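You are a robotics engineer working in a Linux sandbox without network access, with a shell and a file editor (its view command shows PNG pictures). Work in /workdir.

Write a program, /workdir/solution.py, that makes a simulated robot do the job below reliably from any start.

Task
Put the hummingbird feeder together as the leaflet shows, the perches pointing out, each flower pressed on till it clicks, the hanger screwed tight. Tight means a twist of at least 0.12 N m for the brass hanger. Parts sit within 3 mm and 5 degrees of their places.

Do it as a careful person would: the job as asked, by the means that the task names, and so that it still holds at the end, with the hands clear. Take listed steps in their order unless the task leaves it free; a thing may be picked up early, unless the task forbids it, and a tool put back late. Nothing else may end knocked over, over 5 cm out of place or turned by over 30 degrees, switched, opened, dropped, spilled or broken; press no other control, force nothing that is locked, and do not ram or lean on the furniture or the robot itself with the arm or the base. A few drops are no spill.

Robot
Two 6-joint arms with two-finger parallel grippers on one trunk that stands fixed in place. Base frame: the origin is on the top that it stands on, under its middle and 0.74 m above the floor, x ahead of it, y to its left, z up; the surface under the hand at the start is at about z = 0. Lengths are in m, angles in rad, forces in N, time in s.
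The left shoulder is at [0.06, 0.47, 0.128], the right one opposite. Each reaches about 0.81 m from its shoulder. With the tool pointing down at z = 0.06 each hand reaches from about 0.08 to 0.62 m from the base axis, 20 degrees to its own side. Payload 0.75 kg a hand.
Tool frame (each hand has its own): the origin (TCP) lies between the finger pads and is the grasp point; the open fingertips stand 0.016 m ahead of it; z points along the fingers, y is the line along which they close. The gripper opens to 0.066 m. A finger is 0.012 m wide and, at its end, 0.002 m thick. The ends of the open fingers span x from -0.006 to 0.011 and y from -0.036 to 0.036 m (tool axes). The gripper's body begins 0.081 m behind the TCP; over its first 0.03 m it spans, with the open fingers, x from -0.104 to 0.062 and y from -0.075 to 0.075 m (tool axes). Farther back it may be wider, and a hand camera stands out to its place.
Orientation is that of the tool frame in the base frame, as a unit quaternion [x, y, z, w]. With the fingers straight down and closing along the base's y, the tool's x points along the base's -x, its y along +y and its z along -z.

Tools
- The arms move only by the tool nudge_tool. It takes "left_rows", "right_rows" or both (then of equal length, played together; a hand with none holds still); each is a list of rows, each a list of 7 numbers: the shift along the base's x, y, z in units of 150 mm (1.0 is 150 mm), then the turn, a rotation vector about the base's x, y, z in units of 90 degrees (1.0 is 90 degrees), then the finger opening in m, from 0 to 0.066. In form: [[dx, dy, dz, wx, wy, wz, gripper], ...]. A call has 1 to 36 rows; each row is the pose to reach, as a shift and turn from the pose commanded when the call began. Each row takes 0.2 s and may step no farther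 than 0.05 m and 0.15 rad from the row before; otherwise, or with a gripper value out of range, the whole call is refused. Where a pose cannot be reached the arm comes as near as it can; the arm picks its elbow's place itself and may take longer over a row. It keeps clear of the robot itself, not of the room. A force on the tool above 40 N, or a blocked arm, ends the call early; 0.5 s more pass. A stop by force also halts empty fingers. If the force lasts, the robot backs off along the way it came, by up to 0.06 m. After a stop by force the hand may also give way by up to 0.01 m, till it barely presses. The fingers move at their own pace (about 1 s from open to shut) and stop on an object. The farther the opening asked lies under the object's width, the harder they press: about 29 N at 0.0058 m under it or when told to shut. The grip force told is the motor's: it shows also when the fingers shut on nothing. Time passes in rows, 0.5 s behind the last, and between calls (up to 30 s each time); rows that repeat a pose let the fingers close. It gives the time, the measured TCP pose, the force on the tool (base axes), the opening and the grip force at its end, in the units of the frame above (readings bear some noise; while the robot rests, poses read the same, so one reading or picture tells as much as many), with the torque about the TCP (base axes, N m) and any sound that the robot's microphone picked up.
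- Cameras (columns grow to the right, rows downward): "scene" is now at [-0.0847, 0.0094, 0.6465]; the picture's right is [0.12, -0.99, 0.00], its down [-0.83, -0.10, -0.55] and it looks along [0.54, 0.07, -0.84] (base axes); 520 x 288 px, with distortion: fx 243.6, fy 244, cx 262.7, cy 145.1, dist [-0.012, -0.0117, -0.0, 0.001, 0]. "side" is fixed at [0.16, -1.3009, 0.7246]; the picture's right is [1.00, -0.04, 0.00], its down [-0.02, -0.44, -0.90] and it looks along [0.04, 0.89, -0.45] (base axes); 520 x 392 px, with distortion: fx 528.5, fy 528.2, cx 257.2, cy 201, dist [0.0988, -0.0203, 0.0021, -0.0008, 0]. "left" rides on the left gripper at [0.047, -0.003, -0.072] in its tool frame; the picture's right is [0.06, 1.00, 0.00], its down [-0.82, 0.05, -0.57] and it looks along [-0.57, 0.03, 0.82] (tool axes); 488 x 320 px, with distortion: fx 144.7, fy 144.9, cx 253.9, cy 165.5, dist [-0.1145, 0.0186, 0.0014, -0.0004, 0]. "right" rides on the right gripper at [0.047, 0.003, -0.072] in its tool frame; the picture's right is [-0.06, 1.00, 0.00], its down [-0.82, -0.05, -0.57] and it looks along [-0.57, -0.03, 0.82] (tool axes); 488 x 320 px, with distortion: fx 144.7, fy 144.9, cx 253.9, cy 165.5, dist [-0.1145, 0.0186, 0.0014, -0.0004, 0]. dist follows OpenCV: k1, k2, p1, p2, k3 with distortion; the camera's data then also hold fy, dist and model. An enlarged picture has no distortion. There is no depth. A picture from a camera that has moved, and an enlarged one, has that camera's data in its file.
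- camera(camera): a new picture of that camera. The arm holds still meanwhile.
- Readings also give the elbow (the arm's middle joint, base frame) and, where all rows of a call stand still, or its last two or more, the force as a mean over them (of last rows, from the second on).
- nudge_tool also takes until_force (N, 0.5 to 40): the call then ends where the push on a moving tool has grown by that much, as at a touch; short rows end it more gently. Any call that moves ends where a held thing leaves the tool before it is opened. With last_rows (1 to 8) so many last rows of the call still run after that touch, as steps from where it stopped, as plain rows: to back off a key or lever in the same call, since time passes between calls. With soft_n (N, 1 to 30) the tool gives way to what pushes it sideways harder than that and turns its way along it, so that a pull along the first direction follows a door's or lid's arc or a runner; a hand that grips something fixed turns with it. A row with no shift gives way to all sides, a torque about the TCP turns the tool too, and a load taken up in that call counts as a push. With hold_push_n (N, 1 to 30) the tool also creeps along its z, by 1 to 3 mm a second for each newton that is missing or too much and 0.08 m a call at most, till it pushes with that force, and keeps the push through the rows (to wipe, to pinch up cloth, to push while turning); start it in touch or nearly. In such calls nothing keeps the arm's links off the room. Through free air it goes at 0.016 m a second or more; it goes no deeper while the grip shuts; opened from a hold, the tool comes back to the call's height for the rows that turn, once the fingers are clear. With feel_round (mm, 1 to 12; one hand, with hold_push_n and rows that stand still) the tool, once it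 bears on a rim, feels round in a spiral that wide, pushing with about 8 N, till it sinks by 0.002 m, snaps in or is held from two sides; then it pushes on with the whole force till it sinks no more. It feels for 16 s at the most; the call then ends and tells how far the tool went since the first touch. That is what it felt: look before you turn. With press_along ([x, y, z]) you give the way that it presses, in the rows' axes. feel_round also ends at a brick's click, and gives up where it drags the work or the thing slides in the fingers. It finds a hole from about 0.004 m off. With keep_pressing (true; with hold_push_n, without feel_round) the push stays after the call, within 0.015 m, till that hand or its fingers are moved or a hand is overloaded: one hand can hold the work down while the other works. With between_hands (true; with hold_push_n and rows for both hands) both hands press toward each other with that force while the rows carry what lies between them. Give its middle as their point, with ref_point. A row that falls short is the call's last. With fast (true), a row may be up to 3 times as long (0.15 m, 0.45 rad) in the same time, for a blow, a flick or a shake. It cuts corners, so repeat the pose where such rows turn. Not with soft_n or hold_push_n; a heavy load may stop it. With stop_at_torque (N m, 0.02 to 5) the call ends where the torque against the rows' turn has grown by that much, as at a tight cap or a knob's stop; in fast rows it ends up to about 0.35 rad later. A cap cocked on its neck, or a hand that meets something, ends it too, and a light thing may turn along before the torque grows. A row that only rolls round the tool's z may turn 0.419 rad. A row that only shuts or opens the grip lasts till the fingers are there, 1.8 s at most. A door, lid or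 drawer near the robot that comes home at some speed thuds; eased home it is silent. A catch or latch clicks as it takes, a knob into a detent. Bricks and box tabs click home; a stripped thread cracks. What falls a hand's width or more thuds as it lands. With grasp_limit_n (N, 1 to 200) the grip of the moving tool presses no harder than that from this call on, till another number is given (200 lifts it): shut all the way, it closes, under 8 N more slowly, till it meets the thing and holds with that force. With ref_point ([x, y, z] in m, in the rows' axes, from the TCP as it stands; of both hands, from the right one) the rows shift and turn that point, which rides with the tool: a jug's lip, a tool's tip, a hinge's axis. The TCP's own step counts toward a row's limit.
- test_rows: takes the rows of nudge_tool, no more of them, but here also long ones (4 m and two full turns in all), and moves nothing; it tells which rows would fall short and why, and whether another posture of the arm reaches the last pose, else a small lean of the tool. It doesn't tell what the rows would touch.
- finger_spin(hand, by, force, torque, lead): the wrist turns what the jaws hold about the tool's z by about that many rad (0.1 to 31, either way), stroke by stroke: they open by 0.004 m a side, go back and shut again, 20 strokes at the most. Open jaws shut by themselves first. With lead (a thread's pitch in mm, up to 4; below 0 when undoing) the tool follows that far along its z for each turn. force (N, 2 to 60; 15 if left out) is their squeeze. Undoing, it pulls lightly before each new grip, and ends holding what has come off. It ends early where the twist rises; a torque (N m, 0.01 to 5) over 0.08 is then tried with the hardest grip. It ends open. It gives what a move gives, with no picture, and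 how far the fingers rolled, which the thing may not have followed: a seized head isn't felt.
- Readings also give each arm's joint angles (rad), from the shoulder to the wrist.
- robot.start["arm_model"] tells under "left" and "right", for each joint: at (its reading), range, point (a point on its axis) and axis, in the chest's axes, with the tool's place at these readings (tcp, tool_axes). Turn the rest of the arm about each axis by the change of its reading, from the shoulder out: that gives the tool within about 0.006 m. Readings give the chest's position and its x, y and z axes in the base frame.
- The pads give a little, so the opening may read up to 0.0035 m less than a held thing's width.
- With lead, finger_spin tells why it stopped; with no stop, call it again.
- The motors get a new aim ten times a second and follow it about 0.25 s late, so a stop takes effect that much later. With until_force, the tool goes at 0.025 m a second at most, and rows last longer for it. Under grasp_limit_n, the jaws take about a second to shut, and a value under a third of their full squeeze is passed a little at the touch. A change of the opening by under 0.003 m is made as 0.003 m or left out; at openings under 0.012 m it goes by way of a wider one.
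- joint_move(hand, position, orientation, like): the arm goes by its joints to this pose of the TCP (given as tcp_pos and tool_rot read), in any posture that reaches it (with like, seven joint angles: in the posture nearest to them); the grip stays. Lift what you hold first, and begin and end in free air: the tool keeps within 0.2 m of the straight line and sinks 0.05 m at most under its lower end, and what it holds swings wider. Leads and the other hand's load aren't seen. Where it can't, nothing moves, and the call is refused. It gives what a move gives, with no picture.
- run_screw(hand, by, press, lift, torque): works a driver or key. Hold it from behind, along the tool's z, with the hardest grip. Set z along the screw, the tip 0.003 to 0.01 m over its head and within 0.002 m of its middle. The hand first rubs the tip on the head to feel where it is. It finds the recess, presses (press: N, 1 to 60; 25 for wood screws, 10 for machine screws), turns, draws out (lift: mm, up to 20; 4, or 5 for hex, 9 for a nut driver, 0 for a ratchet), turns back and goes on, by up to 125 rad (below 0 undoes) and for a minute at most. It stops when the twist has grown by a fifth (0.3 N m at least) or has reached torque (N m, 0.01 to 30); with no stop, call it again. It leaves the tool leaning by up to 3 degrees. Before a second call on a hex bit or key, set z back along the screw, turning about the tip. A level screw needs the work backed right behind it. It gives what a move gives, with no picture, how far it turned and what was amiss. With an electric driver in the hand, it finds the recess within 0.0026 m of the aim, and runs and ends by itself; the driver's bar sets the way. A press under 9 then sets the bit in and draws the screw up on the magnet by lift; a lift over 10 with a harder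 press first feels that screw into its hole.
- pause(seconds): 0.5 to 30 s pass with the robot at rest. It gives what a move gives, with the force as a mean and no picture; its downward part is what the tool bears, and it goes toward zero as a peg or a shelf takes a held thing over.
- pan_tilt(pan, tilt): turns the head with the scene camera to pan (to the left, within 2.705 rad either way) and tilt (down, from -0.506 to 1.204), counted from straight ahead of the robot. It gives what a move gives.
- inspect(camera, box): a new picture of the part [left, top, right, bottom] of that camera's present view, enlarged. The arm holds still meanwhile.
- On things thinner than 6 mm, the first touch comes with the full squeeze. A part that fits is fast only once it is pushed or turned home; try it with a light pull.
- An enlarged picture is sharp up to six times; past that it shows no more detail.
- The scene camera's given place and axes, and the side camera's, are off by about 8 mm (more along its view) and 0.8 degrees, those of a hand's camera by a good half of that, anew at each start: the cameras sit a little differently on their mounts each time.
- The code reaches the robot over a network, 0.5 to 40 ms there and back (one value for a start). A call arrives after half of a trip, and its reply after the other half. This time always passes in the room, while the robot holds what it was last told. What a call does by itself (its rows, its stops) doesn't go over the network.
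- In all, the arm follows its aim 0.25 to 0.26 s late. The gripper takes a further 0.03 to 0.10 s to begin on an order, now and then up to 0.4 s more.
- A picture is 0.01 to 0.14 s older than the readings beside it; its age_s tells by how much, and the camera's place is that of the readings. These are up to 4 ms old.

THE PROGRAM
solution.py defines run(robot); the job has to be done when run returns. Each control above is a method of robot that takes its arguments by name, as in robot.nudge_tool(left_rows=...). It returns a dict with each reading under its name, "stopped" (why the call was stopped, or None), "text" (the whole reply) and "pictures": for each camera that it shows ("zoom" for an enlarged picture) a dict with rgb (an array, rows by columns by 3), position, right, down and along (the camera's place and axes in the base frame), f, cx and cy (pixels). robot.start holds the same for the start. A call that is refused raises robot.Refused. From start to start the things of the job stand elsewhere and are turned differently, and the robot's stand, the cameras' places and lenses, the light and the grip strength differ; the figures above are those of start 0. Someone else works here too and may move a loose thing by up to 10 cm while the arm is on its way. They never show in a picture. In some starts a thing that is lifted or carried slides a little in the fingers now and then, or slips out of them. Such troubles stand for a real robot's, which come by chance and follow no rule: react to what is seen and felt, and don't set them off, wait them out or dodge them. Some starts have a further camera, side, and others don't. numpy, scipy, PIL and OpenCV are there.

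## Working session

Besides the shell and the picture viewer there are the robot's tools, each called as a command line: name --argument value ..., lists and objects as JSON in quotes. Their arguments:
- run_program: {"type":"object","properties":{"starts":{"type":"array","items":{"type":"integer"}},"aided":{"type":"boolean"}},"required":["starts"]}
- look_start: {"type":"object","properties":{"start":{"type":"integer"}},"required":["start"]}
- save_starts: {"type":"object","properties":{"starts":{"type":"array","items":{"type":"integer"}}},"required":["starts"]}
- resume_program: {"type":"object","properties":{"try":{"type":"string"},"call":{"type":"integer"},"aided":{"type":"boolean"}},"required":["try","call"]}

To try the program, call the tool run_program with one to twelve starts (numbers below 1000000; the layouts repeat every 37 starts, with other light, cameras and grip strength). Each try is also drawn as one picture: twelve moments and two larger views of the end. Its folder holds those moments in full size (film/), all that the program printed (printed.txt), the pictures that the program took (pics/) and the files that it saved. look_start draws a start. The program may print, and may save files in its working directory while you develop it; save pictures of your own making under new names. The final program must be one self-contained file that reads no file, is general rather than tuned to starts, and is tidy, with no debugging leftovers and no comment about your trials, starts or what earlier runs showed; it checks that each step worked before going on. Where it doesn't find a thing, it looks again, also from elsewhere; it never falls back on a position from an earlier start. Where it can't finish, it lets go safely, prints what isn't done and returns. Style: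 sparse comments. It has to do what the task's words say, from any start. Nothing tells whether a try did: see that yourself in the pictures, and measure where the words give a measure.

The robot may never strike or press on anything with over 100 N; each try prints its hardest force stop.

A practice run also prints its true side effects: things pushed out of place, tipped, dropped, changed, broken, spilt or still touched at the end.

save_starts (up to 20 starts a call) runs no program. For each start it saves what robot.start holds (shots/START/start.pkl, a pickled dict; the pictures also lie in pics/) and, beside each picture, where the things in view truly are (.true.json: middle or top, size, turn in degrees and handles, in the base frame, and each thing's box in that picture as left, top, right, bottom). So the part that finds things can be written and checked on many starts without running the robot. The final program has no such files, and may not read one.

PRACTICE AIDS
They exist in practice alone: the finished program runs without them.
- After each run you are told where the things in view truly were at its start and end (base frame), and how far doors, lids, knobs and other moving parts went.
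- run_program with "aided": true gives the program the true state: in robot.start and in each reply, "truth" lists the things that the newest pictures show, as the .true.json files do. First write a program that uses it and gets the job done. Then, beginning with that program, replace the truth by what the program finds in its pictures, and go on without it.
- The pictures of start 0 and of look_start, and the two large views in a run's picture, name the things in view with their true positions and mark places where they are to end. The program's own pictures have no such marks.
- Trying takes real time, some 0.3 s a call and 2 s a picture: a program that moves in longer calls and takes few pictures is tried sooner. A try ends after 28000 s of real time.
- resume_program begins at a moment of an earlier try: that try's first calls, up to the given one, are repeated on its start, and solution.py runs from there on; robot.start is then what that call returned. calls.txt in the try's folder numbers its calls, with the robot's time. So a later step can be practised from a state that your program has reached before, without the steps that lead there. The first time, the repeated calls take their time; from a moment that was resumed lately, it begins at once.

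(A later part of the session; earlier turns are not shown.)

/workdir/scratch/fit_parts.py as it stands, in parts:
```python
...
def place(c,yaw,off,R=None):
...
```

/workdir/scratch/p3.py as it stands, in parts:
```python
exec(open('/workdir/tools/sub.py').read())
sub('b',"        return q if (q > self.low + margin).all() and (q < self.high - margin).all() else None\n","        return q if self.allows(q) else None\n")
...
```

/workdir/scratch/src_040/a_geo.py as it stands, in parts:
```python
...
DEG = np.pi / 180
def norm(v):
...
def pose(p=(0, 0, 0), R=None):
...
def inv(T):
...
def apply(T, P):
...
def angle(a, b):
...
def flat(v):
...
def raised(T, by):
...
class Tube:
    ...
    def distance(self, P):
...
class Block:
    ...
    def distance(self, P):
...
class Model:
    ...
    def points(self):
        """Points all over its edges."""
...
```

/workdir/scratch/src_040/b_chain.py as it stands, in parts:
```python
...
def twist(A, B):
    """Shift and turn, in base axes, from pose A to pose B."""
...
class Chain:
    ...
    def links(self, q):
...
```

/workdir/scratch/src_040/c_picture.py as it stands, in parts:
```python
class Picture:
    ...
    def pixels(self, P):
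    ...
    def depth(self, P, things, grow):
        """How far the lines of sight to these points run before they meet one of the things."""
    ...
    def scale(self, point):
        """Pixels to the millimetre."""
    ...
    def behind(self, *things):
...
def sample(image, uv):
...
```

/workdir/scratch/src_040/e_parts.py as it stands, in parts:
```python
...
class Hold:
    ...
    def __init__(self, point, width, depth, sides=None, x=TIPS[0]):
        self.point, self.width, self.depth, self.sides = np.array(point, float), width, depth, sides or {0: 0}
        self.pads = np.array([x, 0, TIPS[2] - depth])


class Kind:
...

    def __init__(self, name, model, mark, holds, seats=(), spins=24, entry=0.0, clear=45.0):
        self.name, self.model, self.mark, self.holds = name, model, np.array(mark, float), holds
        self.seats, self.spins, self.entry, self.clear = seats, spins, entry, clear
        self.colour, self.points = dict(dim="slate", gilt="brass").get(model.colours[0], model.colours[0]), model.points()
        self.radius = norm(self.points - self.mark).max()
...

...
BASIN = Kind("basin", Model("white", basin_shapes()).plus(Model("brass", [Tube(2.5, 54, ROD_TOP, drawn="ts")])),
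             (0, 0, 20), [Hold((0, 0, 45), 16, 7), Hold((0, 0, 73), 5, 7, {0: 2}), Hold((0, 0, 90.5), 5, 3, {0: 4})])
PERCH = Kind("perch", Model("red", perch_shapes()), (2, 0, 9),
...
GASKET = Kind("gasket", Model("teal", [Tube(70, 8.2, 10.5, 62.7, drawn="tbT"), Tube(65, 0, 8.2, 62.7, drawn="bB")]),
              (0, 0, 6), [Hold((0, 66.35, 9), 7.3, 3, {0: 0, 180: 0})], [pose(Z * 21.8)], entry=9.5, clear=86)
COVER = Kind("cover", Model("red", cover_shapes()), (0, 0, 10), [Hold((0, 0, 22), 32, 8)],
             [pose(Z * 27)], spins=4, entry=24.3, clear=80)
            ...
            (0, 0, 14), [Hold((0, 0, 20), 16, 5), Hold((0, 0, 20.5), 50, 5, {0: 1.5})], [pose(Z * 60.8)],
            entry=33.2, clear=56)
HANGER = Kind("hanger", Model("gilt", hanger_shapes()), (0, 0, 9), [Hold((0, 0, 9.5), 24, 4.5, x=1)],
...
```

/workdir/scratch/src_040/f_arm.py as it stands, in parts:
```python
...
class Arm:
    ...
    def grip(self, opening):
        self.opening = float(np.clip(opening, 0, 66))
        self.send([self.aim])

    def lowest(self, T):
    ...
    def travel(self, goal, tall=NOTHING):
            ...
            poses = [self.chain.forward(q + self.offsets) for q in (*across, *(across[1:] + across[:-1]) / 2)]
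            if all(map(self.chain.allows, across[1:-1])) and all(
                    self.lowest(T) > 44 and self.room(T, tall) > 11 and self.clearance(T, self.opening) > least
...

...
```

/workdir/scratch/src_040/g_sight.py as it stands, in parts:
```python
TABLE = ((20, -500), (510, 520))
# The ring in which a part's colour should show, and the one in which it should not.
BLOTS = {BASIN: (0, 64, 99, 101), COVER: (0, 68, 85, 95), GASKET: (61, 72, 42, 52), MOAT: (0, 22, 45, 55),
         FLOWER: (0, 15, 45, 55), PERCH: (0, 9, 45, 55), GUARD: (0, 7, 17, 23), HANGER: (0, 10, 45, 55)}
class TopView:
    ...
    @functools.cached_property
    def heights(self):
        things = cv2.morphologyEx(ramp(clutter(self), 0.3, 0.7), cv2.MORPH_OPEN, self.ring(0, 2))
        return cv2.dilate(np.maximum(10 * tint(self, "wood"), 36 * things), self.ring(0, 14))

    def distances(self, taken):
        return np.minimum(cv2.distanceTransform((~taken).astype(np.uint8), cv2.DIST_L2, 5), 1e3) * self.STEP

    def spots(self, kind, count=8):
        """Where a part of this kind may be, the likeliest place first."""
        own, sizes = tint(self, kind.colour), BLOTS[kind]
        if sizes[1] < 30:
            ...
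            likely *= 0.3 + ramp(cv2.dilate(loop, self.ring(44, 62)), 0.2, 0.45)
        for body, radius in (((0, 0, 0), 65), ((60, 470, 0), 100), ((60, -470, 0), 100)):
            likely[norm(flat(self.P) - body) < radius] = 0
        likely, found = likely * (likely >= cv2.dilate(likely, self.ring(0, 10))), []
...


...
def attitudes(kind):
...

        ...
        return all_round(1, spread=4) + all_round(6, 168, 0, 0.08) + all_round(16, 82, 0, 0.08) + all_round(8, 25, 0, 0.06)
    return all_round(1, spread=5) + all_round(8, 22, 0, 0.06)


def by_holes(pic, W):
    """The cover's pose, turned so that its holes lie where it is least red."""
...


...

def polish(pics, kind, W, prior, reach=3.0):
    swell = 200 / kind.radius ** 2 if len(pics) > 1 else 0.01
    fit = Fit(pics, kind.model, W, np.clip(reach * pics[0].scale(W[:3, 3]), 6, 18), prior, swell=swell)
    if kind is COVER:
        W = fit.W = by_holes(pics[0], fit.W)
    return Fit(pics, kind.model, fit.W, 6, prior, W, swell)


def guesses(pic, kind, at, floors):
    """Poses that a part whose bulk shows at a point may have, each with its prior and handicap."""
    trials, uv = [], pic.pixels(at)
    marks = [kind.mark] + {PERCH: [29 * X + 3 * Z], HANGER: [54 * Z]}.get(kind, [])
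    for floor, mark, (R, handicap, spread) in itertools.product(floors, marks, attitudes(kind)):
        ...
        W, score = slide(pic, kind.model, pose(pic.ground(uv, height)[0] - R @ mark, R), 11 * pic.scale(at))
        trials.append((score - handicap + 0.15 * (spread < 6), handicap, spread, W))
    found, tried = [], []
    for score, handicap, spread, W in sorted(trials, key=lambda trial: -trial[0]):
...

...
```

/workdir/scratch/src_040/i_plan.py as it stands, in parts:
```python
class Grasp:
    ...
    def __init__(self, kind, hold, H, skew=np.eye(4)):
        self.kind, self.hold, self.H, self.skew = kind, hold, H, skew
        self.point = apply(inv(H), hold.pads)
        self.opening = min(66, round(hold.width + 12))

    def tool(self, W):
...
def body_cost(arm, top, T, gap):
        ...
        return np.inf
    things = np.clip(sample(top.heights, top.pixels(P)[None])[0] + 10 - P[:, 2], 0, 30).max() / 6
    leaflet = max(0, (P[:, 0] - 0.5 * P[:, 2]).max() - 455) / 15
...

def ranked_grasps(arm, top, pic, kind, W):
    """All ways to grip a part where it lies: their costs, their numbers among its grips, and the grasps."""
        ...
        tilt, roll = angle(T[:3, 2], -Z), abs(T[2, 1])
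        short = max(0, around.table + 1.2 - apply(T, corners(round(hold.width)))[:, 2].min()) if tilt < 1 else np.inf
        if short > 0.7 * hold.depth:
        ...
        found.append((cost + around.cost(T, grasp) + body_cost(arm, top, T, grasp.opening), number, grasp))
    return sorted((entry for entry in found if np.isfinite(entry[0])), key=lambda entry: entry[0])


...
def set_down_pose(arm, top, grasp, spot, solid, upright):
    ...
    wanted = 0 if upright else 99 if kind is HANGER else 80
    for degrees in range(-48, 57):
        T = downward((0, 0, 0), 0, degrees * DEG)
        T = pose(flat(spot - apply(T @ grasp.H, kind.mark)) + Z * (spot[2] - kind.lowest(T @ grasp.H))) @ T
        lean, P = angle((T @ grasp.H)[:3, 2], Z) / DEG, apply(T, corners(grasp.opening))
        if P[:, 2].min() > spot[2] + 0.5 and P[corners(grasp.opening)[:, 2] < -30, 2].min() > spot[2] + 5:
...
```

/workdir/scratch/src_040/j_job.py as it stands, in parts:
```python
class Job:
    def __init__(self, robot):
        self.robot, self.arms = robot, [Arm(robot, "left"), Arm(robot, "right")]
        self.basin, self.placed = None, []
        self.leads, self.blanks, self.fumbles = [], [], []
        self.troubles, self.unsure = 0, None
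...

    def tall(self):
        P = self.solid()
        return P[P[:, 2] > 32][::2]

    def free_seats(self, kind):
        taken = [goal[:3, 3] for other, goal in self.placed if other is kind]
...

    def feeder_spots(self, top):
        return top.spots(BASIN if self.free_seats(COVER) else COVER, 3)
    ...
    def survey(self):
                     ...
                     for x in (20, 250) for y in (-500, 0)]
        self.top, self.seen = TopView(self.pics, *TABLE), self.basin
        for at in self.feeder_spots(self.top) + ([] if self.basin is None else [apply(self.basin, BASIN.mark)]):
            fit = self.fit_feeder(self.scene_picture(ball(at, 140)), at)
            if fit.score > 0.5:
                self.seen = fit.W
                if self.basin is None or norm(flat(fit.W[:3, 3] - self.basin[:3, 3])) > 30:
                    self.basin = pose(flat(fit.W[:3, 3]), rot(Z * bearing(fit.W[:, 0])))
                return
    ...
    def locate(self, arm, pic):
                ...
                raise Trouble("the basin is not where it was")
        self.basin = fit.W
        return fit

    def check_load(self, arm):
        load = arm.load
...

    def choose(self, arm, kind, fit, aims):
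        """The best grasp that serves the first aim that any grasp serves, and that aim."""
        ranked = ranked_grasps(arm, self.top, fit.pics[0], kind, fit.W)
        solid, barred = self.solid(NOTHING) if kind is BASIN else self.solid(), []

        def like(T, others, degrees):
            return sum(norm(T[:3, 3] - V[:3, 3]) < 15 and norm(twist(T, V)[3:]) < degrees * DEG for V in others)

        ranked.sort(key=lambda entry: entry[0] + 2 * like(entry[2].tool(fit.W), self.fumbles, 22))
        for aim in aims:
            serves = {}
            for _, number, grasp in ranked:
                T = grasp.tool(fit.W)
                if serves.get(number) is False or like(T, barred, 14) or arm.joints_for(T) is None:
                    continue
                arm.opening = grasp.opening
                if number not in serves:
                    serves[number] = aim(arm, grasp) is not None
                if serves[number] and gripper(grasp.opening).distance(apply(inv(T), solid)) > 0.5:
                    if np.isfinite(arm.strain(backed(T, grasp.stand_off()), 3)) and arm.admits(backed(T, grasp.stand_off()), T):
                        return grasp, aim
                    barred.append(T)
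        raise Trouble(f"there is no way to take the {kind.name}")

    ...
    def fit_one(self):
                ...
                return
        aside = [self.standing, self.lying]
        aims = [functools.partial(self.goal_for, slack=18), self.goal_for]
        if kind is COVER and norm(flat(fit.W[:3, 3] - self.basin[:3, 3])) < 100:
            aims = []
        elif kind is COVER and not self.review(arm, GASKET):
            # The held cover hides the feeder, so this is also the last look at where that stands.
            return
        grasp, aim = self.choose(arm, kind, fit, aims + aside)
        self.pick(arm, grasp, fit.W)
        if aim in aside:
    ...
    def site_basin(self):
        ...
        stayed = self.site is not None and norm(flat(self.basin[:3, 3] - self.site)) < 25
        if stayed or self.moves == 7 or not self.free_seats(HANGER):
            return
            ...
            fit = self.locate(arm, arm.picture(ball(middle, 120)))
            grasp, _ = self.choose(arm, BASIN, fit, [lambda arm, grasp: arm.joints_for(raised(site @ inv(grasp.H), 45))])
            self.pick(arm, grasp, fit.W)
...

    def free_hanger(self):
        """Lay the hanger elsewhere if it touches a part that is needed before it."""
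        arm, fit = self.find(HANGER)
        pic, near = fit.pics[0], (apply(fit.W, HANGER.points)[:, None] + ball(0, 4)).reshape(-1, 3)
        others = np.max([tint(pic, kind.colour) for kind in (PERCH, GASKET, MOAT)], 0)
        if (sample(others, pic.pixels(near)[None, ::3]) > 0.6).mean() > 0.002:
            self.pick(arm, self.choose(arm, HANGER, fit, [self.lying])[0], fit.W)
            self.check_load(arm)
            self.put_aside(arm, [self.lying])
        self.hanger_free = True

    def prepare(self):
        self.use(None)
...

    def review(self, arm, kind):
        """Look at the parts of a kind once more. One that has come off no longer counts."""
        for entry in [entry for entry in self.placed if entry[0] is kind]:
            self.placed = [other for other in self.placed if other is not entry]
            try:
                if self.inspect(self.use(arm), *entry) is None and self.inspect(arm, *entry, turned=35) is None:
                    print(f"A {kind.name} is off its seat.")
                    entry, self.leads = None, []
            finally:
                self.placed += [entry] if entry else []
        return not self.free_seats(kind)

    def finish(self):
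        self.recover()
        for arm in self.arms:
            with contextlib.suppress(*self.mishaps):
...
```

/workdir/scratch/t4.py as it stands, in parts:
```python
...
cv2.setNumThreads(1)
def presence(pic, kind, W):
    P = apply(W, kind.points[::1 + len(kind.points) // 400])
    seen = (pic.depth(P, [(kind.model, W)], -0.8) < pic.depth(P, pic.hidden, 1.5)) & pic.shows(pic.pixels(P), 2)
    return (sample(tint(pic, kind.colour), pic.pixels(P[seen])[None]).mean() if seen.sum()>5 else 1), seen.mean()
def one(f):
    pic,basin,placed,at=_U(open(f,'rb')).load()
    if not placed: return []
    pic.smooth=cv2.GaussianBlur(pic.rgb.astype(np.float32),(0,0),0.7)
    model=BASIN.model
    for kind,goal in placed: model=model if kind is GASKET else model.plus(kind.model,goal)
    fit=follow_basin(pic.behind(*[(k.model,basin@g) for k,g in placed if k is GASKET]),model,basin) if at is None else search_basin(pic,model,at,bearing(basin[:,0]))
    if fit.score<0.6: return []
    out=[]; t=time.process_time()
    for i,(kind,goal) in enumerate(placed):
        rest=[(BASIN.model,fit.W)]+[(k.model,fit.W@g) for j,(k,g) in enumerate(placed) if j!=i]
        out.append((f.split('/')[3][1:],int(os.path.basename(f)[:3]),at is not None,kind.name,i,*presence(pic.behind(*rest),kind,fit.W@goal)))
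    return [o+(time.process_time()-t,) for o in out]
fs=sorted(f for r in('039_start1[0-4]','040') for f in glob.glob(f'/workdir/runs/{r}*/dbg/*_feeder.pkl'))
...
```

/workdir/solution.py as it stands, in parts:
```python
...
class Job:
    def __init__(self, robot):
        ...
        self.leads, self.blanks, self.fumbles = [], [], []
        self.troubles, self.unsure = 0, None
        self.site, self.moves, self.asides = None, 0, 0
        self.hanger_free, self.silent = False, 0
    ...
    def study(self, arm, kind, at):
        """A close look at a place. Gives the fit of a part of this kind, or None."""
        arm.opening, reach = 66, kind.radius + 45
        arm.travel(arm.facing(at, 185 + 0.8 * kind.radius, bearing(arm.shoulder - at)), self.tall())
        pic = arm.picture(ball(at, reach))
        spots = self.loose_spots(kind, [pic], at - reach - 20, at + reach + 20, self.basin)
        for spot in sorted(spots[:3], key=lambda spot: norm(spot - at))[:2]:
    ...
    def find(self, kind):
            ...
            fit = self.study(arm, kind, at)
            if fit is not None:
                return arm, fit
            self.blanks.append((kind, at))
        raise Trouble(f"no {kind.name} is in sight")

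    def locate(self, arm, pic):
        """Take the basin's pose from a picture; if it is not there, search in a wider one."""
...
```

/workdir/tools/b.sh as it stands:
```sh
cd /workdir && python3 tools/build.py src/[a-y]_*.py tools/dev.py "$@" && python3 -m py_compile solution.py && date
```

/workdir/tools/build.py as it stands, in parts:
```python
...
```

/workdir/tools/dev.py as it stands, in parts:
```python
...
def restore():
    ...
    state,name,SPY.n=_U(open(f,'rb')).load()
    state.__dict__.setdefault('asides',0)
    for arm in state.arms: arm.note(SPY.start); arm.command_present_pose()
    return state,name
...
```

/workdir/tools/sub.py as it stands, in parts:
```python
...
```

```bash
cd /workdir && cat > scratch/edit41.py <<'E'
exec(open('/workdir/tools/sub.py').read())
# E
swap('b','allows','''
    def allows(self, q, passing=False):
        """Whether the joints are off their ends, the wrist is bent and the elbow keeps over the table."""
        elbow, spare = self.links(q)[1][2], 0.04 if passing else 0.08
        inside = (q > self.low + spare).all() and (q < self.high - spare).all() and q[4] > 3.1 * spare
        return inside and abs(elbow[1]) < 632 + 20 * passing and elbow[0] > -170 - 20 * passing
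''')
sub('f','if all(map(self.chain.allows, across[1:-1])) and all(','if all(self.chain.allows(q, passing=True) for q in across[1:-1]) and all(')
sub('g','''        for body, radius in (((0, 0, 0), 65), ((60, 470, 0), 100), ((60, -470, 0), 100)):
''','''        for body, radius in (((0, 0, 0), 65), ((45, 470, 0), 118), ((45, -470, 0), 118)):
''')
# H
sub('e','[Hold((0, 0, 45), 16, 7), Hold((0, 0, 73), 5, 7, {0: 2}), Hold((0, 0, 90.5), 5, 3, {0: 4})])','[Hold((0, 0, 45), 16, 7), Hold((0, 0, 73), 5, 7, {0: 2})])')
sub('j','self.moves == 7 or not self.free_seats(HANGER)','self.moves == 7 or not self.free_seats(MOAT)')
# A
sub('e','''        self.pads = np.array([x, 0, TIPS[2] - depth])
''','''        self.pads, self.opening = np.array([x, 0, TIPS[2] - depth]), min(66, round(width + 12))
''')
sub('i','''        self.point = apply(inv(H), hold.pads)
        self.opening = min(66, round(hold.width + 12))
''','''        self.point, self.opening = apply(inv(H), hold.pads), hold.opening
''')
sub('i','apply(T, corners(round(hold.width)))[:, 2].min()','apply(T, corners(hold.opening))[:, 2].min()')
swap('j','choose','''
    def choose(self, arm, kind, fit, aims):
        """The best grasp and the aim that it serves. `aims` gives a penalty for each."""
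        def like(T, others, degrees):
            return sum(norm(T[:3, 3] - V[:3, 3]) < 15 and norm(twist(T, V)[3:]) < degrees * DEG for V in others)

        solid, barred, serves, options = self.solid(NOTHING) if kind is BASIN else self.solid(), [], {}, []
        for cost, number, grasp in ranked_grasps(arm, self.top, fit.pics[0], kind, fit.W):
            cost += 3 * like(grasp.tool(fit.W), self.fumbles, 25)
            options += [(cost + penalty, (aim, number), grasp) for aim, penalty in aims.items()]
        for _, use, grasp in sorted(options, key=lambda option: option[0]):
            T = grasp.tool(fit.W)
            if serves.get(use) is False or like(T, barred, 14) or arm.joints_for(T) is None:
                continue
            arm.opening, off = grasp.opening, backed(T, grasp.stand_off())
            if use not in serves:
                serves[use] = use[0](arm, grasp) is not None
            if serves[use] and gripper(grasp.opening).distance(apply(inv(T), solid)) > 0.5:
                if np.isfinite(arm.strain(off, 3)) and arm.admits(off, T):
                    return grasp, use[0]
                barred.append(T)
        raise Trouble(f"there is no way to take the {kind.name}")
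''')
sub('i','''    return sorted((entry for entry in found if np.isfinite(entry[0])), key=lambda entry: entry[0])
''','''    return [entry for entry in found if np.isfinite(entry[0])]
''')
sub('i','def ranked_grasps(','def possible_grasps(')
sub('j','in ranked_grasps(','in possible_grasps(')
sub('j','''        aside = [self.standing, self.lying]
        aims = [functools.partial(self.goal_for, slack=18), self.goal_for]
        if kind is COVER and norm(flat(fit.W[:3, 3] - self.basin[:3, 3])) < 100:
            aims = []
        elif kind is COVER and not self.review(arm, GASKET):
            # The held cover hides the feeder, so this is also the last look at where that stands.
            return
        grasp, aim = self.choose(arm, kind, fit, aims + aside)
''','''        aside = {self.standing: 4.5, self.lying: 6}
        aims = {functools.partial(self.goal_for, slack=18): 0, self.goal_for: 1.5}
        if kind is COVER and norm(flat(fit.W[:3, 3] - self.basin[:3, 3])) < 100:
            aims = {}
        # The held cover hides the feeder, so the look at the gasket is also the last one at where that stands.
        elif not self.review(arm, GASKET if kind is COVER else None):
            return
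        grasp, aim = self.choose(arm, kind, fit, {**aims, **aside})
''')
sub('j','[lambda arm, grasp: arm.joints_for(raised(site @ inv(grasp.H), 45))])','{lambda arm, grasp: arm.joints_for(raised(site @ inv(grasp.H), 45)): 0})')
# B
swap('g','heights','''
    def heights(self):
        things = cv2.morphologyEx(ramp(clutter(self), 0.3, 0.7), cv2.MORPH_OPEN, self.ring(0, 2))
        low = cv2.dilate(np.maximum(10 * tint(self, "wood"), 36 * things), self.ring(0, 14))
        return np.maximum(low, cv2.dilate(CLOTH_HEIGHT * self.cloth, self.ring(0, 24)))

    @functools.cached_property
    def cloth(self):
        return cv2.morphologyEx((tint(self, "blue") > 0.5).astype(np.uint8), cv2.MORPH_OPEN, self.ring(0, 12))
''')
sub('g','TABLE = ((20, -500), (510, 520))\n','TABLE = ((20, -500), (510, 520))\nCLOTH_HEIGHT = 80\n')
sub('i','+ 10 - P[:, 2], 0, 30).max() / 6','+ 10 - P[:, 2], 0, 60).max() / 6')
swap('j','tall','''
    def tall(self):
        P = self.solid()
        return np.vstack([P[P[:, 2] > 32][::2], self.cloth])
''')
sub('j','''        self.top, self.seen = TopView(self.pics, *TABLE), self.basin
''','''        self.top, self.seen = TopView(self.pics, *TABLE), self.basin
        self.cloth = flat(self.top.P[::10, ::10][self.top.cloth[::10, ::10] > 0]) + (CLOTH_HEIGHT - 12) * Z
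''')
sub('j','''        self.basin, self.placed = None, []
''','''        self.basin, self.placed, self.doubts, self.cloth = None, [], [], NOTHING
''')
# C
sub('g','''def by_holes(''','''def presence(pic, kind, W):
    """How much of a part's colour shows where it should. A part that is out of sight counts as there."""
    P = apply(W, kind.points[::1 + len(kind.points) // 400])
    seen = (pic.depth(P, [(kind.model, W)], -0.8) < pic.depth(P, pic.hidden, 1.5)) & pic.shows(pic.pixels(P), 2)
    return sample(tint(pic, kind.colour), pic.pixels(P[seen])[None]).mean() if seen.mean() > 0.15 else 1.0


def overlap(pic, kind, W):
    """How well a part's shape and the patch of its colour cover each other."""
    s = np.linspace(-1, 1, 41) * (kind.radius + 3)
    P = apply(W, kind.mark) + np.stack(np.meshgrid(s, s), -1).reshape(-1, 2) @ pic.place[:3, :2].T
    inside, own = np.isfinite(pic.depth(P, [(kind.model, W)], 0)), sample(tint(pic, kind.colour), pic.pixels(P)[None])[0]
    clear = pic.clear(P)
    return (own * inside) @ clear / max(1, np.maximum(own, inside) @ clear)


def by_holes(''')
sub('j','''    def feeder_spots(self, top):''','''    def watch(self, pic, basin):
        """Note the seats whose parts a picture should show and does not."""
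        for kind, goal in self.placed:
            least = {PERCH: 0.75, MOAT: 0.75, GUARD: 0.2}.get(kind)
            rest = [(other.model, basin @ at) for other, at in self.placed if at is not goal]
            if least and presence(pic.behind((BASIN.model, basin), *rest), kind, basin @ goal) < least:
                self.doubts.append(goal)

    def feeder_spots(self, top):''')
sub('j','''            fit = self.fit_feeder(self.scene_picture(ball(at, 140)), at)
            if fit.score > 0.5:
                self.seen = fit.W
''','''            fit = self.fit_feeder(self.scene_picture(ball(at, 140)), at)
            if fit.score > 0.5:
                self.seen = fit.W
                self.watch(fit.pics[0], fit.W)
''')
sub('j','''        self.basin = fit.W
        return fit
''','''        self.basin = fit.W
        self.watch(fit.pics[0], fit.W)
        return fit
''')
swap('j','review','''
    def review(self, arm, kind):
        """Whether the parts of a kind, and those in doubt, are still on. One that has come off no longer counts."""
        count = len(self.placed)
        for entry in [entry for entry in self.placed if entry[0] is kind or any(entry[1] is at for at in self.doubts)]:
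            self.placed = [other for other in self.placed if other is not entry]
            try:
                if self.inspect(self.use(arm), *entry) is None and self.inspect(arm, *entry, turned=35) is None:
                    print(f"A {entry[0].name} is off its seat.")
                    entry, self.leads = None, []
            finally:
                self.placed += [entry] if entry else []
        self.doubts = []
        return len(self.placed) == count
''')
# D
swap('g','polish','''
def polish(pics, kind, W, prior, reach=3.0):
    swell = 200 / kind.radius ** 2 if len(pics) > 1 else 0.01
    fit = Fit(pics, kind.model, W, np.clip(reach * pics[0].scale(W[:3, 3]), 6, 18), prior, swell=swell)
    if kind is COVER:
        W = fit.W = by_holes(pics[0], fit.W)
    fit = Fit(pics, kind.model, fit.W, 6, prior, W, swell)
    if kind is GUARD:
        # In shade its edges are faint, and those of a shadow as strong.
        fit.score += min(np.mean([overlap(pic, kind, fit.W) for pic in pics]), 0.5) - 0.27
    return fit
''',indent='')
sub('g','''        trials.append((score - handicap + 0.15 * (spread < 6), handicap, spread, W))
''','''        score += overlap(pic, kind, W) if kind is GUARD else 0
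        trials.append((score - handicap + 0.15 * (spread < 6), handicap, spread, W))
''')
# F
sub('g','''    return all_round(1, spread=5) + all_round(8, 22, 0, 0.06)
''','''    over = all_round(1, 180, 0, 0.05, spread=5) + all_round(8, 158, 0, 0.08) if kind is GASKET else []
    return all_round(1, spread=5) + all_round(8, 22, 0, 0.06) + over
''')
# G
sub('i','''        T = pose(flat(spot - apply(T @ grasp.H, kind.mark)) + Z * (spot[2] - kind.lowest(T @ grasp.H))) @ T
''','''        P = apply(T @ grasp.H, kind.points)
        T = pose(spot - flat(P.min(0) + P.max(0)) / 2 - Z * P[:, 2].min()) @ T
''')
swap('j','free_hanger','''
    def free_hanger(self):
        """Lay the hanger elsewhere if it touches a part that is needed before it."""
        arm, fit = self.find(HANGER)
        pic, near = fit.pics[0], (apply(fit.W, HANGER.points)[:, None] + ball(0, 4)).reshape(-1, 3)
        others = np.max([tint(pic, kind.colour) for kind in (PERCH, GASKET, MOAT)], 0)
        self.hanger_free = (sample(others, pic.pixels(near)[None, ::3]) > 0.6).mean() < 0.002
        if not self.hanger_free:
            self.pick(arm, self.choose(arm, HANGER, fit, {self.lying: 0})[0], fit.W)
            self.check_load(arm)
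            self.put_aside(arm, [self.lying])
''')
E
python3 scratch/edit41.py && sh tools/b.sh scratch/full.py; grep -n "grip(" src/*.py; grep -n "hidden\[1:2\]" src/*.py
```

```text
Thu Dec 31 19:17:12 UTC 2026
src/f_arm.py:197:    def grip(self, opening):
src/f_arm.py:226:            self.grip(self.opening)
src/j_job.py:271:        arm.grip(0)
src/j_job.py:415:                arm.grip(0)
src/j_job.py:163:            wide = arm.picture(ball(middle, 240)).behind(*pic.hidden[1:2] if arm.load else ())
```

```bash
cd /workdir && cat > scratch/edit41b.py <<'E'
exec(open('/workdir/tools/sub.py').read())
swap('j','watch','''
    def watch(self, pic, basin):
        """Note the seats of loosely sitting parts that a picture should show and does not."""
        for kind, goal in self.placed:
            rest = [(other.model, basin @ at) for other, at in self.placed if at is not goal]
            if kind in (PERCH, MOAT) and presence(pic.behind((BASIN.model, basin), *rest), kind, basin @ goal) < 0.75:
                self.doubts.append(goal)
''')
swap('f','grip','''
    def grip(self, force):
        self.opening = 0
        self.send([self.aim], grasp_limit_n=force)
''')
sub('f','            self.grip(self.opening)\n','            self.send([self.aim])\n')
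sub('j','''        arm.grip(0)
        if abs(arm.gap''','''        arm.grip(kind.squeeze)
        if abs(arm.gap''')
sub('j','''                arm.grip(0)
''','''                arm.grip(HANGER.squeeze)
''')
sub('e','spins=24, entry=0.0, clear=45.0):','spins=24, entry=0.0, clear=45.0, squeeze=200):')
sub('e','''        self.seats, self.spins, self.entry, self.clear = seats, spins, entry, clear
''','''        self.seats, self.spins, self.entry, self.clear, self.squeeze = seats, spins, entry, clear, squeeze
''')
sub('e','[pose(Z * 21.8)], entry=9.5, clear=86)','[pose(Z * 21.8)],\n              entry=9.5, clear=86, squeeze=13)')
sub('e','entry=33.2, clear=56)','entry=33.2, clear=56, squeeze=16)')
E
python3 scratch/edit41b.py && sh tools/b.sh scratch/full.py && cat > scratch/t6.py <<'E'
exec(open('/workdir/tools/lib.py').read())
import multiprocessing as mp,os,time
cv2.setNumThreads(1)
def one(f):
    p0,p1,kind,(at,floors),t=_U(open(f,'rb')).load()
    for p in (p0,p1): p.smooth=cv2.GaussianBlur(p.rgb.astype(np.float32),(0,0),0.7)
    t0=time.process_time(); g=guesses(p0,kind,at,floors); fit=identify([p0,p1],kind,g) if g else None
    return f.split('/')[3][1:],os.path.basename(f)[:3],fit and (round(fit.score,2),round(fit.inner,2),round(angle(fit.W[:3,2],Z)/DEG),round(kind.lowest(fit.W),1)),t and (t['tilt'],t['foot_top_z']),round(time.process_time()-t0,1)
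fs=sorted(f for r in sys.argv[2:] for f in glob.glob(f'/workdir/runs/{r}*/dbg/*_id.pkl') if glob.glob(f[:-6]+'*id_'+sys.argv[1]+'.jpg'))
with mp.Pool(2) as P:
    for r in P.map(one,fs,1): print(*r)
E
python3 scratch/t6.py gasket 039 040
```

```text
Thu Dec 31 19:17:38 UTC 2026
39_start10 069 (np.float64(0.92), np.float64(1.0), 1, np.float64(10.4)) (0, [0.01, 0.021]) 0.6
39_start11 060 (np.float64(0.9), np.float64(0.96), 0, np.float64(8.9)) (0, [0.01, 0.021]) 0.6
39_start12 081 (np.float64(0.93), np.float64(0.99), 0, np.float64(9.9)) (0, [0.01, 0.021]) 0.6
39_start13 066 (np.float64(0.93), np.float64(0.99), 0, np.float64(9.2)) (0, [0.01, 0.021]) 0.9
39_start13 076 (np.float64(0.96), np.float64(0.93), 5, np.float64(9.6)) (5, [0.007, 0.035]) 0.8
39_start14 068 (np.float64(0.92), np.float64(1.0), 0, np.float64(9.3)) (0, [0.01, 0.021]) 0.7
39_start15 087 (np.float64(0.93), np.float64(0.99), 1, np.float64(9.0)) (0, [0.01, 0.021]) 0.9
39_start16 084 (np.float64(0.88), np.float64(0.99), 0, np.float64(10.3)) (0, [0.01, 0.021]) 0.7
39_start9 062 (np.float64(0.93), np.float64(0.99), 0, np.float64(9.9)) (0, [0.01, 0.021]) 0.6
39_start9 069 (np.float64(0.97), np.float64(0.91), 2, np.float64(22.5)) (2, [0.022, 0.039]) 1.2
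39_start9 076 (np.float64(0.97), np.float64(0.88), 6, np.float64(19.5)) (7, [0.016, 0.047]) 1.2
40_start17 058 (np.float64(0.91), np.float64(0.98), 0, np.float64(10.3)) (0, [0.01, 0.021]) 0.8
40_start18 062 (np.float64(0.86), np.float64(0.9), 0, np.float64(9.5)) (0, [0.01, 0.021]) 0.9
40_start18 067 (np.float64(0.88), np.float64(0.99), 0, np.float64(9.2)) (0, [0.01, 0.021]) 0.6
40_start18 096 (np.float64(0.92), np.float64(0.81), 11, np.float64(12.0)) (11, [0.012, 0.052]) 1.0
40_start18 103 (np.float64(0.96), np.float64(0.84), 11, np.float64(13.9)) (11, [0.009, 0.054]) 1.1
40_start18 108 (np.float64(0.98), np.float64(0.53), 13, np.float64(21.3)) (13, [0.02, 0.061]) 1.1
40_start19 070 (np.float64(0.91), np.float64(0.96), 0, np.float64(11.5)) (0, [0.01, 0.021]) 0.6
40_start37 088 (np.float64(0.9), np.float64(0.99), 0, np.float64(8.2)) (0, [0.01, 0.021]) 0.9
40_start37 093 (np.float64(0.89), np.float64(0.99), 0, np.float64(8.3)) (0, [0.01, 0.021]) 0.9
40_start46 062 (np.float64(0.93), np.float64(0.9), 0, np.float64(9.4)) (0, [0.01, 0.021]) 1.0
40_start47 062 (np.float64(0.9), np.float64(0.96), 0, np.float64(10.8)) (0, [0.01, 0.021]) 0.7
40_start47 070 (np.float64(0.96), np.float64(0.73), 151, np.float64(-0.5)) (151, [-0.013, 0.089]) 0.8
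40_start47 076 (np.float64(0.94), np.float64(0.69), 152, np.float64(0.2)) None 0.9
40_start47 078 (np.float64(0.93), np.float64(0.77), 152, np.float64(-0.2)) None 1.5
40_start47 080 (np.float64(0.92), np.float64(0.71), 152, np.float64(2.2)) (152, [-0.011, 0.086]) 1.4
40_start47 087 (np.float64(0.94), np.float64(0.9), 180, np.float64(29.6)) (180, [0.03, 0.041]) 1.5
40_start47 093 (np.float64(0.96), np.float64(0.65), 179, np.float64(29.4)) (180, [0.03, 0.041]) 1.1
40_start47 098 (np.float64(0.96), np.float64(0.72), 179, np.float64(29.4)) (180, [0.03, 0.041]) 1.0
40_start47 102 (np.float64(0.92), np.float64(0.89), 178, np.float64(11.3)) (178, [0.01, 0.026]) 0.7
40_start47 106 (np.float64(0.93), np.float64(0.84), 178, np.float64(10.6)) (178, [0.009, 0.027]) 0.8
40_start47 117 (np.float64(0.92), np.float64(0.88), 178, np.float64(11.1)) (178, [0.009, 0.027]) 0.9
40_start47 122 (np.float64(0.9), np.float64(0.88), 180, np.float64(10.0)) (180, [0.01, 0.021]) 0.8
40_start47 126 (np.float64(0.91), np.float64(0.88), 180, np.float64(11.2)) (180, [0.01, 0.021]) 0.8
40_start49 060 (np.float64(0.89), np.float64(0.97), 0, np.float64(9.7)) (0, [0.01, 0.021]) 0.8
40_start49 065 (np.float64(0.91), np.float64(0.99), 0, np.float64(9.3)) (0, [0.01, 0.021]) 1.0
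40_start50 077 (np.float64(0.93), np.float64(0.91), 0, np.float64(9.3)) (0, [0.01, 0.021]) 0.9
```

```bash
cd /workdir && grep -n CHECKPOINT runs/040_start47/log.txt; cat > scratch/t7.py <<'E'
exec(open('/workdir/tools/lib.py').read())
import re
t=re.findall(r'CHECKPOINT perch call \d+ t ([\d.]+)',open('runs/040_start47/log.txt').read())[0]
job=load_ck('%.1f'%float(t)); job.cloth=NOTHING
job.top.__dict__.pop('heights',None)
Arm.hindered=lambda s,p:[]
for n in (70,102,122):
    p0,p1,kind,(at,floors),t=ld('040_start47',n)
    fit=identify([p0,p1],kind,guesses(p0,kind,at,floors)); arm=job.arms[0]
    G=possible_grasps(arm,job.top,p0,kind,fit.W); print(n,len(G),fit.W[:3,3],sorted({round(angle(g[2].H[:3,2],-Z)/DEG) for g in G}))
    try:
        g,aim=job.choose(arm,kind,fit,{job.goal_for:1.5,job.standing:4.5,job.lying:6})
        T=aim(arm,g); print(aim.__name__,'pitch',angle(g.H[:3,2],-Z)/DEG,'lean after',angle((T@g.H)[:3,2],Z)/DEG,T[:3,3])
    except Trouble as e: print(e)
E
python3 scratch/t7.py; python3 scratch/t6.py beeguard 039_start13 040_start18 040_start17 040_start19 | sed 's/np.float64//g' | head -80
```

```text
18:[  95   111] CHECKPOINT prepared call 95 t 111.2
72:[ 235   273] CHECKPOINT perch call 235 t 273.4
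188:[ 586   706] CHECKPOINT gasket call 586 t 705.9
70 222 [261.22 -36.58  42.33] [144, 156, 168, 180]
there is no way to take the gasket
102 288 [255.44 271.63  24.  ] [144, 156, 168, 180]
there is no way to take the gasket
122 284 [264.09 300.48  21.04] [144, 156, 168, 180]
there is no way to take the gasket
39_start13 101 ((1.16), (0.89), 1, (11.2)) (0, [0.01, 0.035]) 0.8
39_start13 108 ((1.14), (0.9), 1, (0.9)) (0, [0.0, 0.025]) 0.8
39_start13 115 ((1.16), (0.87), 2, (11.8)) (0, [0.01, 0.035]) 0.8
39_start13 123 None None 0.8
39_start13 131 None None 0.8
39_start13 134 None None 0.8
39_start13 136 None None 0.8
39_start13 139 None None 1.0
39_start13 141 None None 0.8
39_start13 144 None None 0.7
39_start13 148 None None 0.8
39_start13 150 ((1.13), (0.92), 1, (30.2)) (0, [0.029, 0.054]) 1.2
39_start13 153 None None 0.4
39_start13 155 None None 0.3
39_start13 157 None None 0.7
39_start13 159 None None 0.7
39_start13 161 ((1.14), (0.86), 2, (0.4)) (0, [0.0, 0.025]) 0.7
39_start13 168 ((1.1), (0.91), 2, (37.1)) (0, [0.037, 0.062]) 1.2
40_start17 077 ((1.22), (0.87), 1, (10.1)) (0, [0.01, 0.035]) 0.8
40_start17 084 ((1.04), (0.74), 79, (-1.5)) (78, [-0.005, 0.018]) 0.8
40_start17 093 ((1.16), (0.89), 1, (0.1)) (0, [0.0, 0.025]) 0.8
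40_start17 100 ((1.01), (0.78), 77, (-0.3)) (78, [-0.005, 0.018]) 0.8
40_start18 127 ((1.21), (0.79), 2, (12.2)) (0, [0.01, 0.035]) 0.8
40_start18 134 ((1.15), (0.81), 2, (11.5)) (0, [0.01, 0.035]) 0.7
40_start18 142 None None 0.3
40_start18 144 ((1.11), (0.78), 2, (1.3)) (0, [0.0, 0.025]) 0.8
40_start18 153 None None 0.3
40_start18 155 None None 0.8
40_start18 157 None None 0.9
40_start18 165 ((0.81), (0.52), 81, (1.5)) None 0.7
40_start18 171 None None 0.3
40_start18 174 None None 0.3
40_start18 176 None None 0.3
40_start18 178 None None 0.7
40_start18 180 None None 0.3
40_start18 184 None None 0.3
40_start18 186 None None 0.3
40_start18 189 None None 0.3
40_start18 194 None None 0.3
40_start18 196 None None 0.3
40_start18 201 ((0.97), (0.86), 2, (30.9)) (0, [0.029, 0.054]) 1.1
40_start18 203 ((1.14), (0.85), 2, (30.5)) (0, [0.029, 0.054]) 1.1
40_start19 089 ((1.14), (0.84), 1, (-0.6)) (0, [0.0, 0.025]) 0.7
40_start19 096 None None 0.3
40_start19 098 ((1.22), (0.89), 1, (10.0)) (0, [0.01, 0.035]) 0.7
40_start19 103 ((1.17), (0.58), 78, (10.6)) (78, [0.006, 0.027]) 0.7
40_start19 110 ((1.21), (0.86), 1, (9.6)) (0, [0.01, 0.035]) 0.7
40_start19 117 ((1.21), (0.85), 1, (9.4)) (0, [0.01, 0.035]) 0.7
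```

```bash
cd /workdir && cat >> scratch/t7.py <<'E'
seen=set()
for c,n,g in sorted(G,key=lambda e:e[0]):
    if n in seen: continue
    seen.add(n); T=g.tool(fit.W)
    leans=[angle((downward((0,0,0),0,d*DEG)@g.H)[:3,2],Z)/DEG for d in (-48,56)]
    print(round(c,1),n,round(angle(g.H[:3,2],-Z)/DEG),np.array(leans),arm.joints_for(T) is not None,job.lying(arm,g) is not None)
E
python3 scratch/t7.py
```

```text
70 222 [261.22 -36.58  42.33] [144, 156, 168, 180]
there is no way to take the gasket
102 288 [255.44 271.63  24.  ] [144, 156, 168, 180]
there is no way to take the gasket
122 284 [264.09 300.48  21.04] [144, 156, 168, 180]
there is no way to take the gasket
5.7 27 156 [156. 100.] True False
5.7 12 156 [156. 100.] True False
5.8 2 144 [ 96. 160.] True False
5.9 28 168 [144. 112.] True False
5.9 1 156 [108. 148.] True False
6.0 13 168 [144. 112.] True False
6.0 17 144 [ 96. 160.] False False
6.0 16 156 [108. 148.] True False
6.1 15 168 [120. 136.] True False
6.1 0 168 [120. 136.] True False
6.2 29 180 [132. 124.] True False
6.3 14 180 [132. 124.] True False
```

```bash
cd /workdir && python3 - <<'E'
exec(open('/workdir/tools/sub.py').read())
sub('i','    for degrees in range(-48, 57):\n','    for degrees in range(-64, 65) if kind is GASKET else range(-48, 57):\n')
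E
python3 scratch/t7.py | head -8
```

```text
70 222 [261.22 -36.58  42.33] [144, 156, 168, 180]
lying pitch 144.0 lean after 80.0 [375.9  398.53  72.22]
102 288 [255.44 271.63  24.  ] [144, 156, 168, 180]
lying pitch 144.0 lean after 80.0 [375.91 398.52  72.22]
122 284 [264.09 300.48  21.04] [144, 156, 168, 180]
lying pitch 144.0 lean after 80.0 [375.91 398.52  72.22]
5.7 27 156 [156. 100.] True False
5.7 12 156 [156. 100.] True False
```

```bash
cd /workdir && python3 - <<'E'
exec(open('/workdir/tools/sub.py').read())
sub('j','''        arm.opening, reach = 66, kind.radius + 45
        arm.travel(arm.facing(at, 185 + 0.8 * kind.radius, bearing(arm.shoulder - at)), self.tall())
''','''        arm.opening, reach = 66, kind.radius + 45
        yaw = bearing(arm.shoulder - at) + (0, 35, -35)[self.searches % 3] * DEG
        arm.travel(arm.facing(at, 185 + 0.8 * kind.radius, yaw), self.tall())
''')
sub('j','''            if fit is not None:
                return arm, fit
            self.blanks.append((kind, at))
''','''            if fit is not None:
                self.searches = 0
                return arm, fit
            self.blanks.append((kind, at))
        self.searches += 1
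''')
sub('j','        self.troubles, self.unsure = 0, None\n','        self.troubles, self.searches, self.unsure = 0, 0, None\n')
sub('tools/dev.py',"    state.__dict__.setdefault('asides',0)\n","    for k,v in dict(asides=0,searches=0,doubts=[],cloth=NOTHING).items(): state.__dict__.setdefault(k,v)\n")
E
sh tools/b.sh scratch/full.py; python3 -m pyflakes solution.py 2>/dev/null | head; cat tools/rep.sh
```

```text
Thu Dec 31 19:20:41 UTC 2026
for d in /workdir/runs/$1*; do echo "== $(basename $d)"; grep -E "Trying|No |Giving|SHORT|stopped in|FELT|is off|exception|thud|crack|stroke|HANGER|slip|left the|slid" $d/log.txt | grep -v "it sank and bears" | sed -E 's/lower .* (![^!]*FELT)/lower .. \1/' | cut -c1-${2:-230}; done
```

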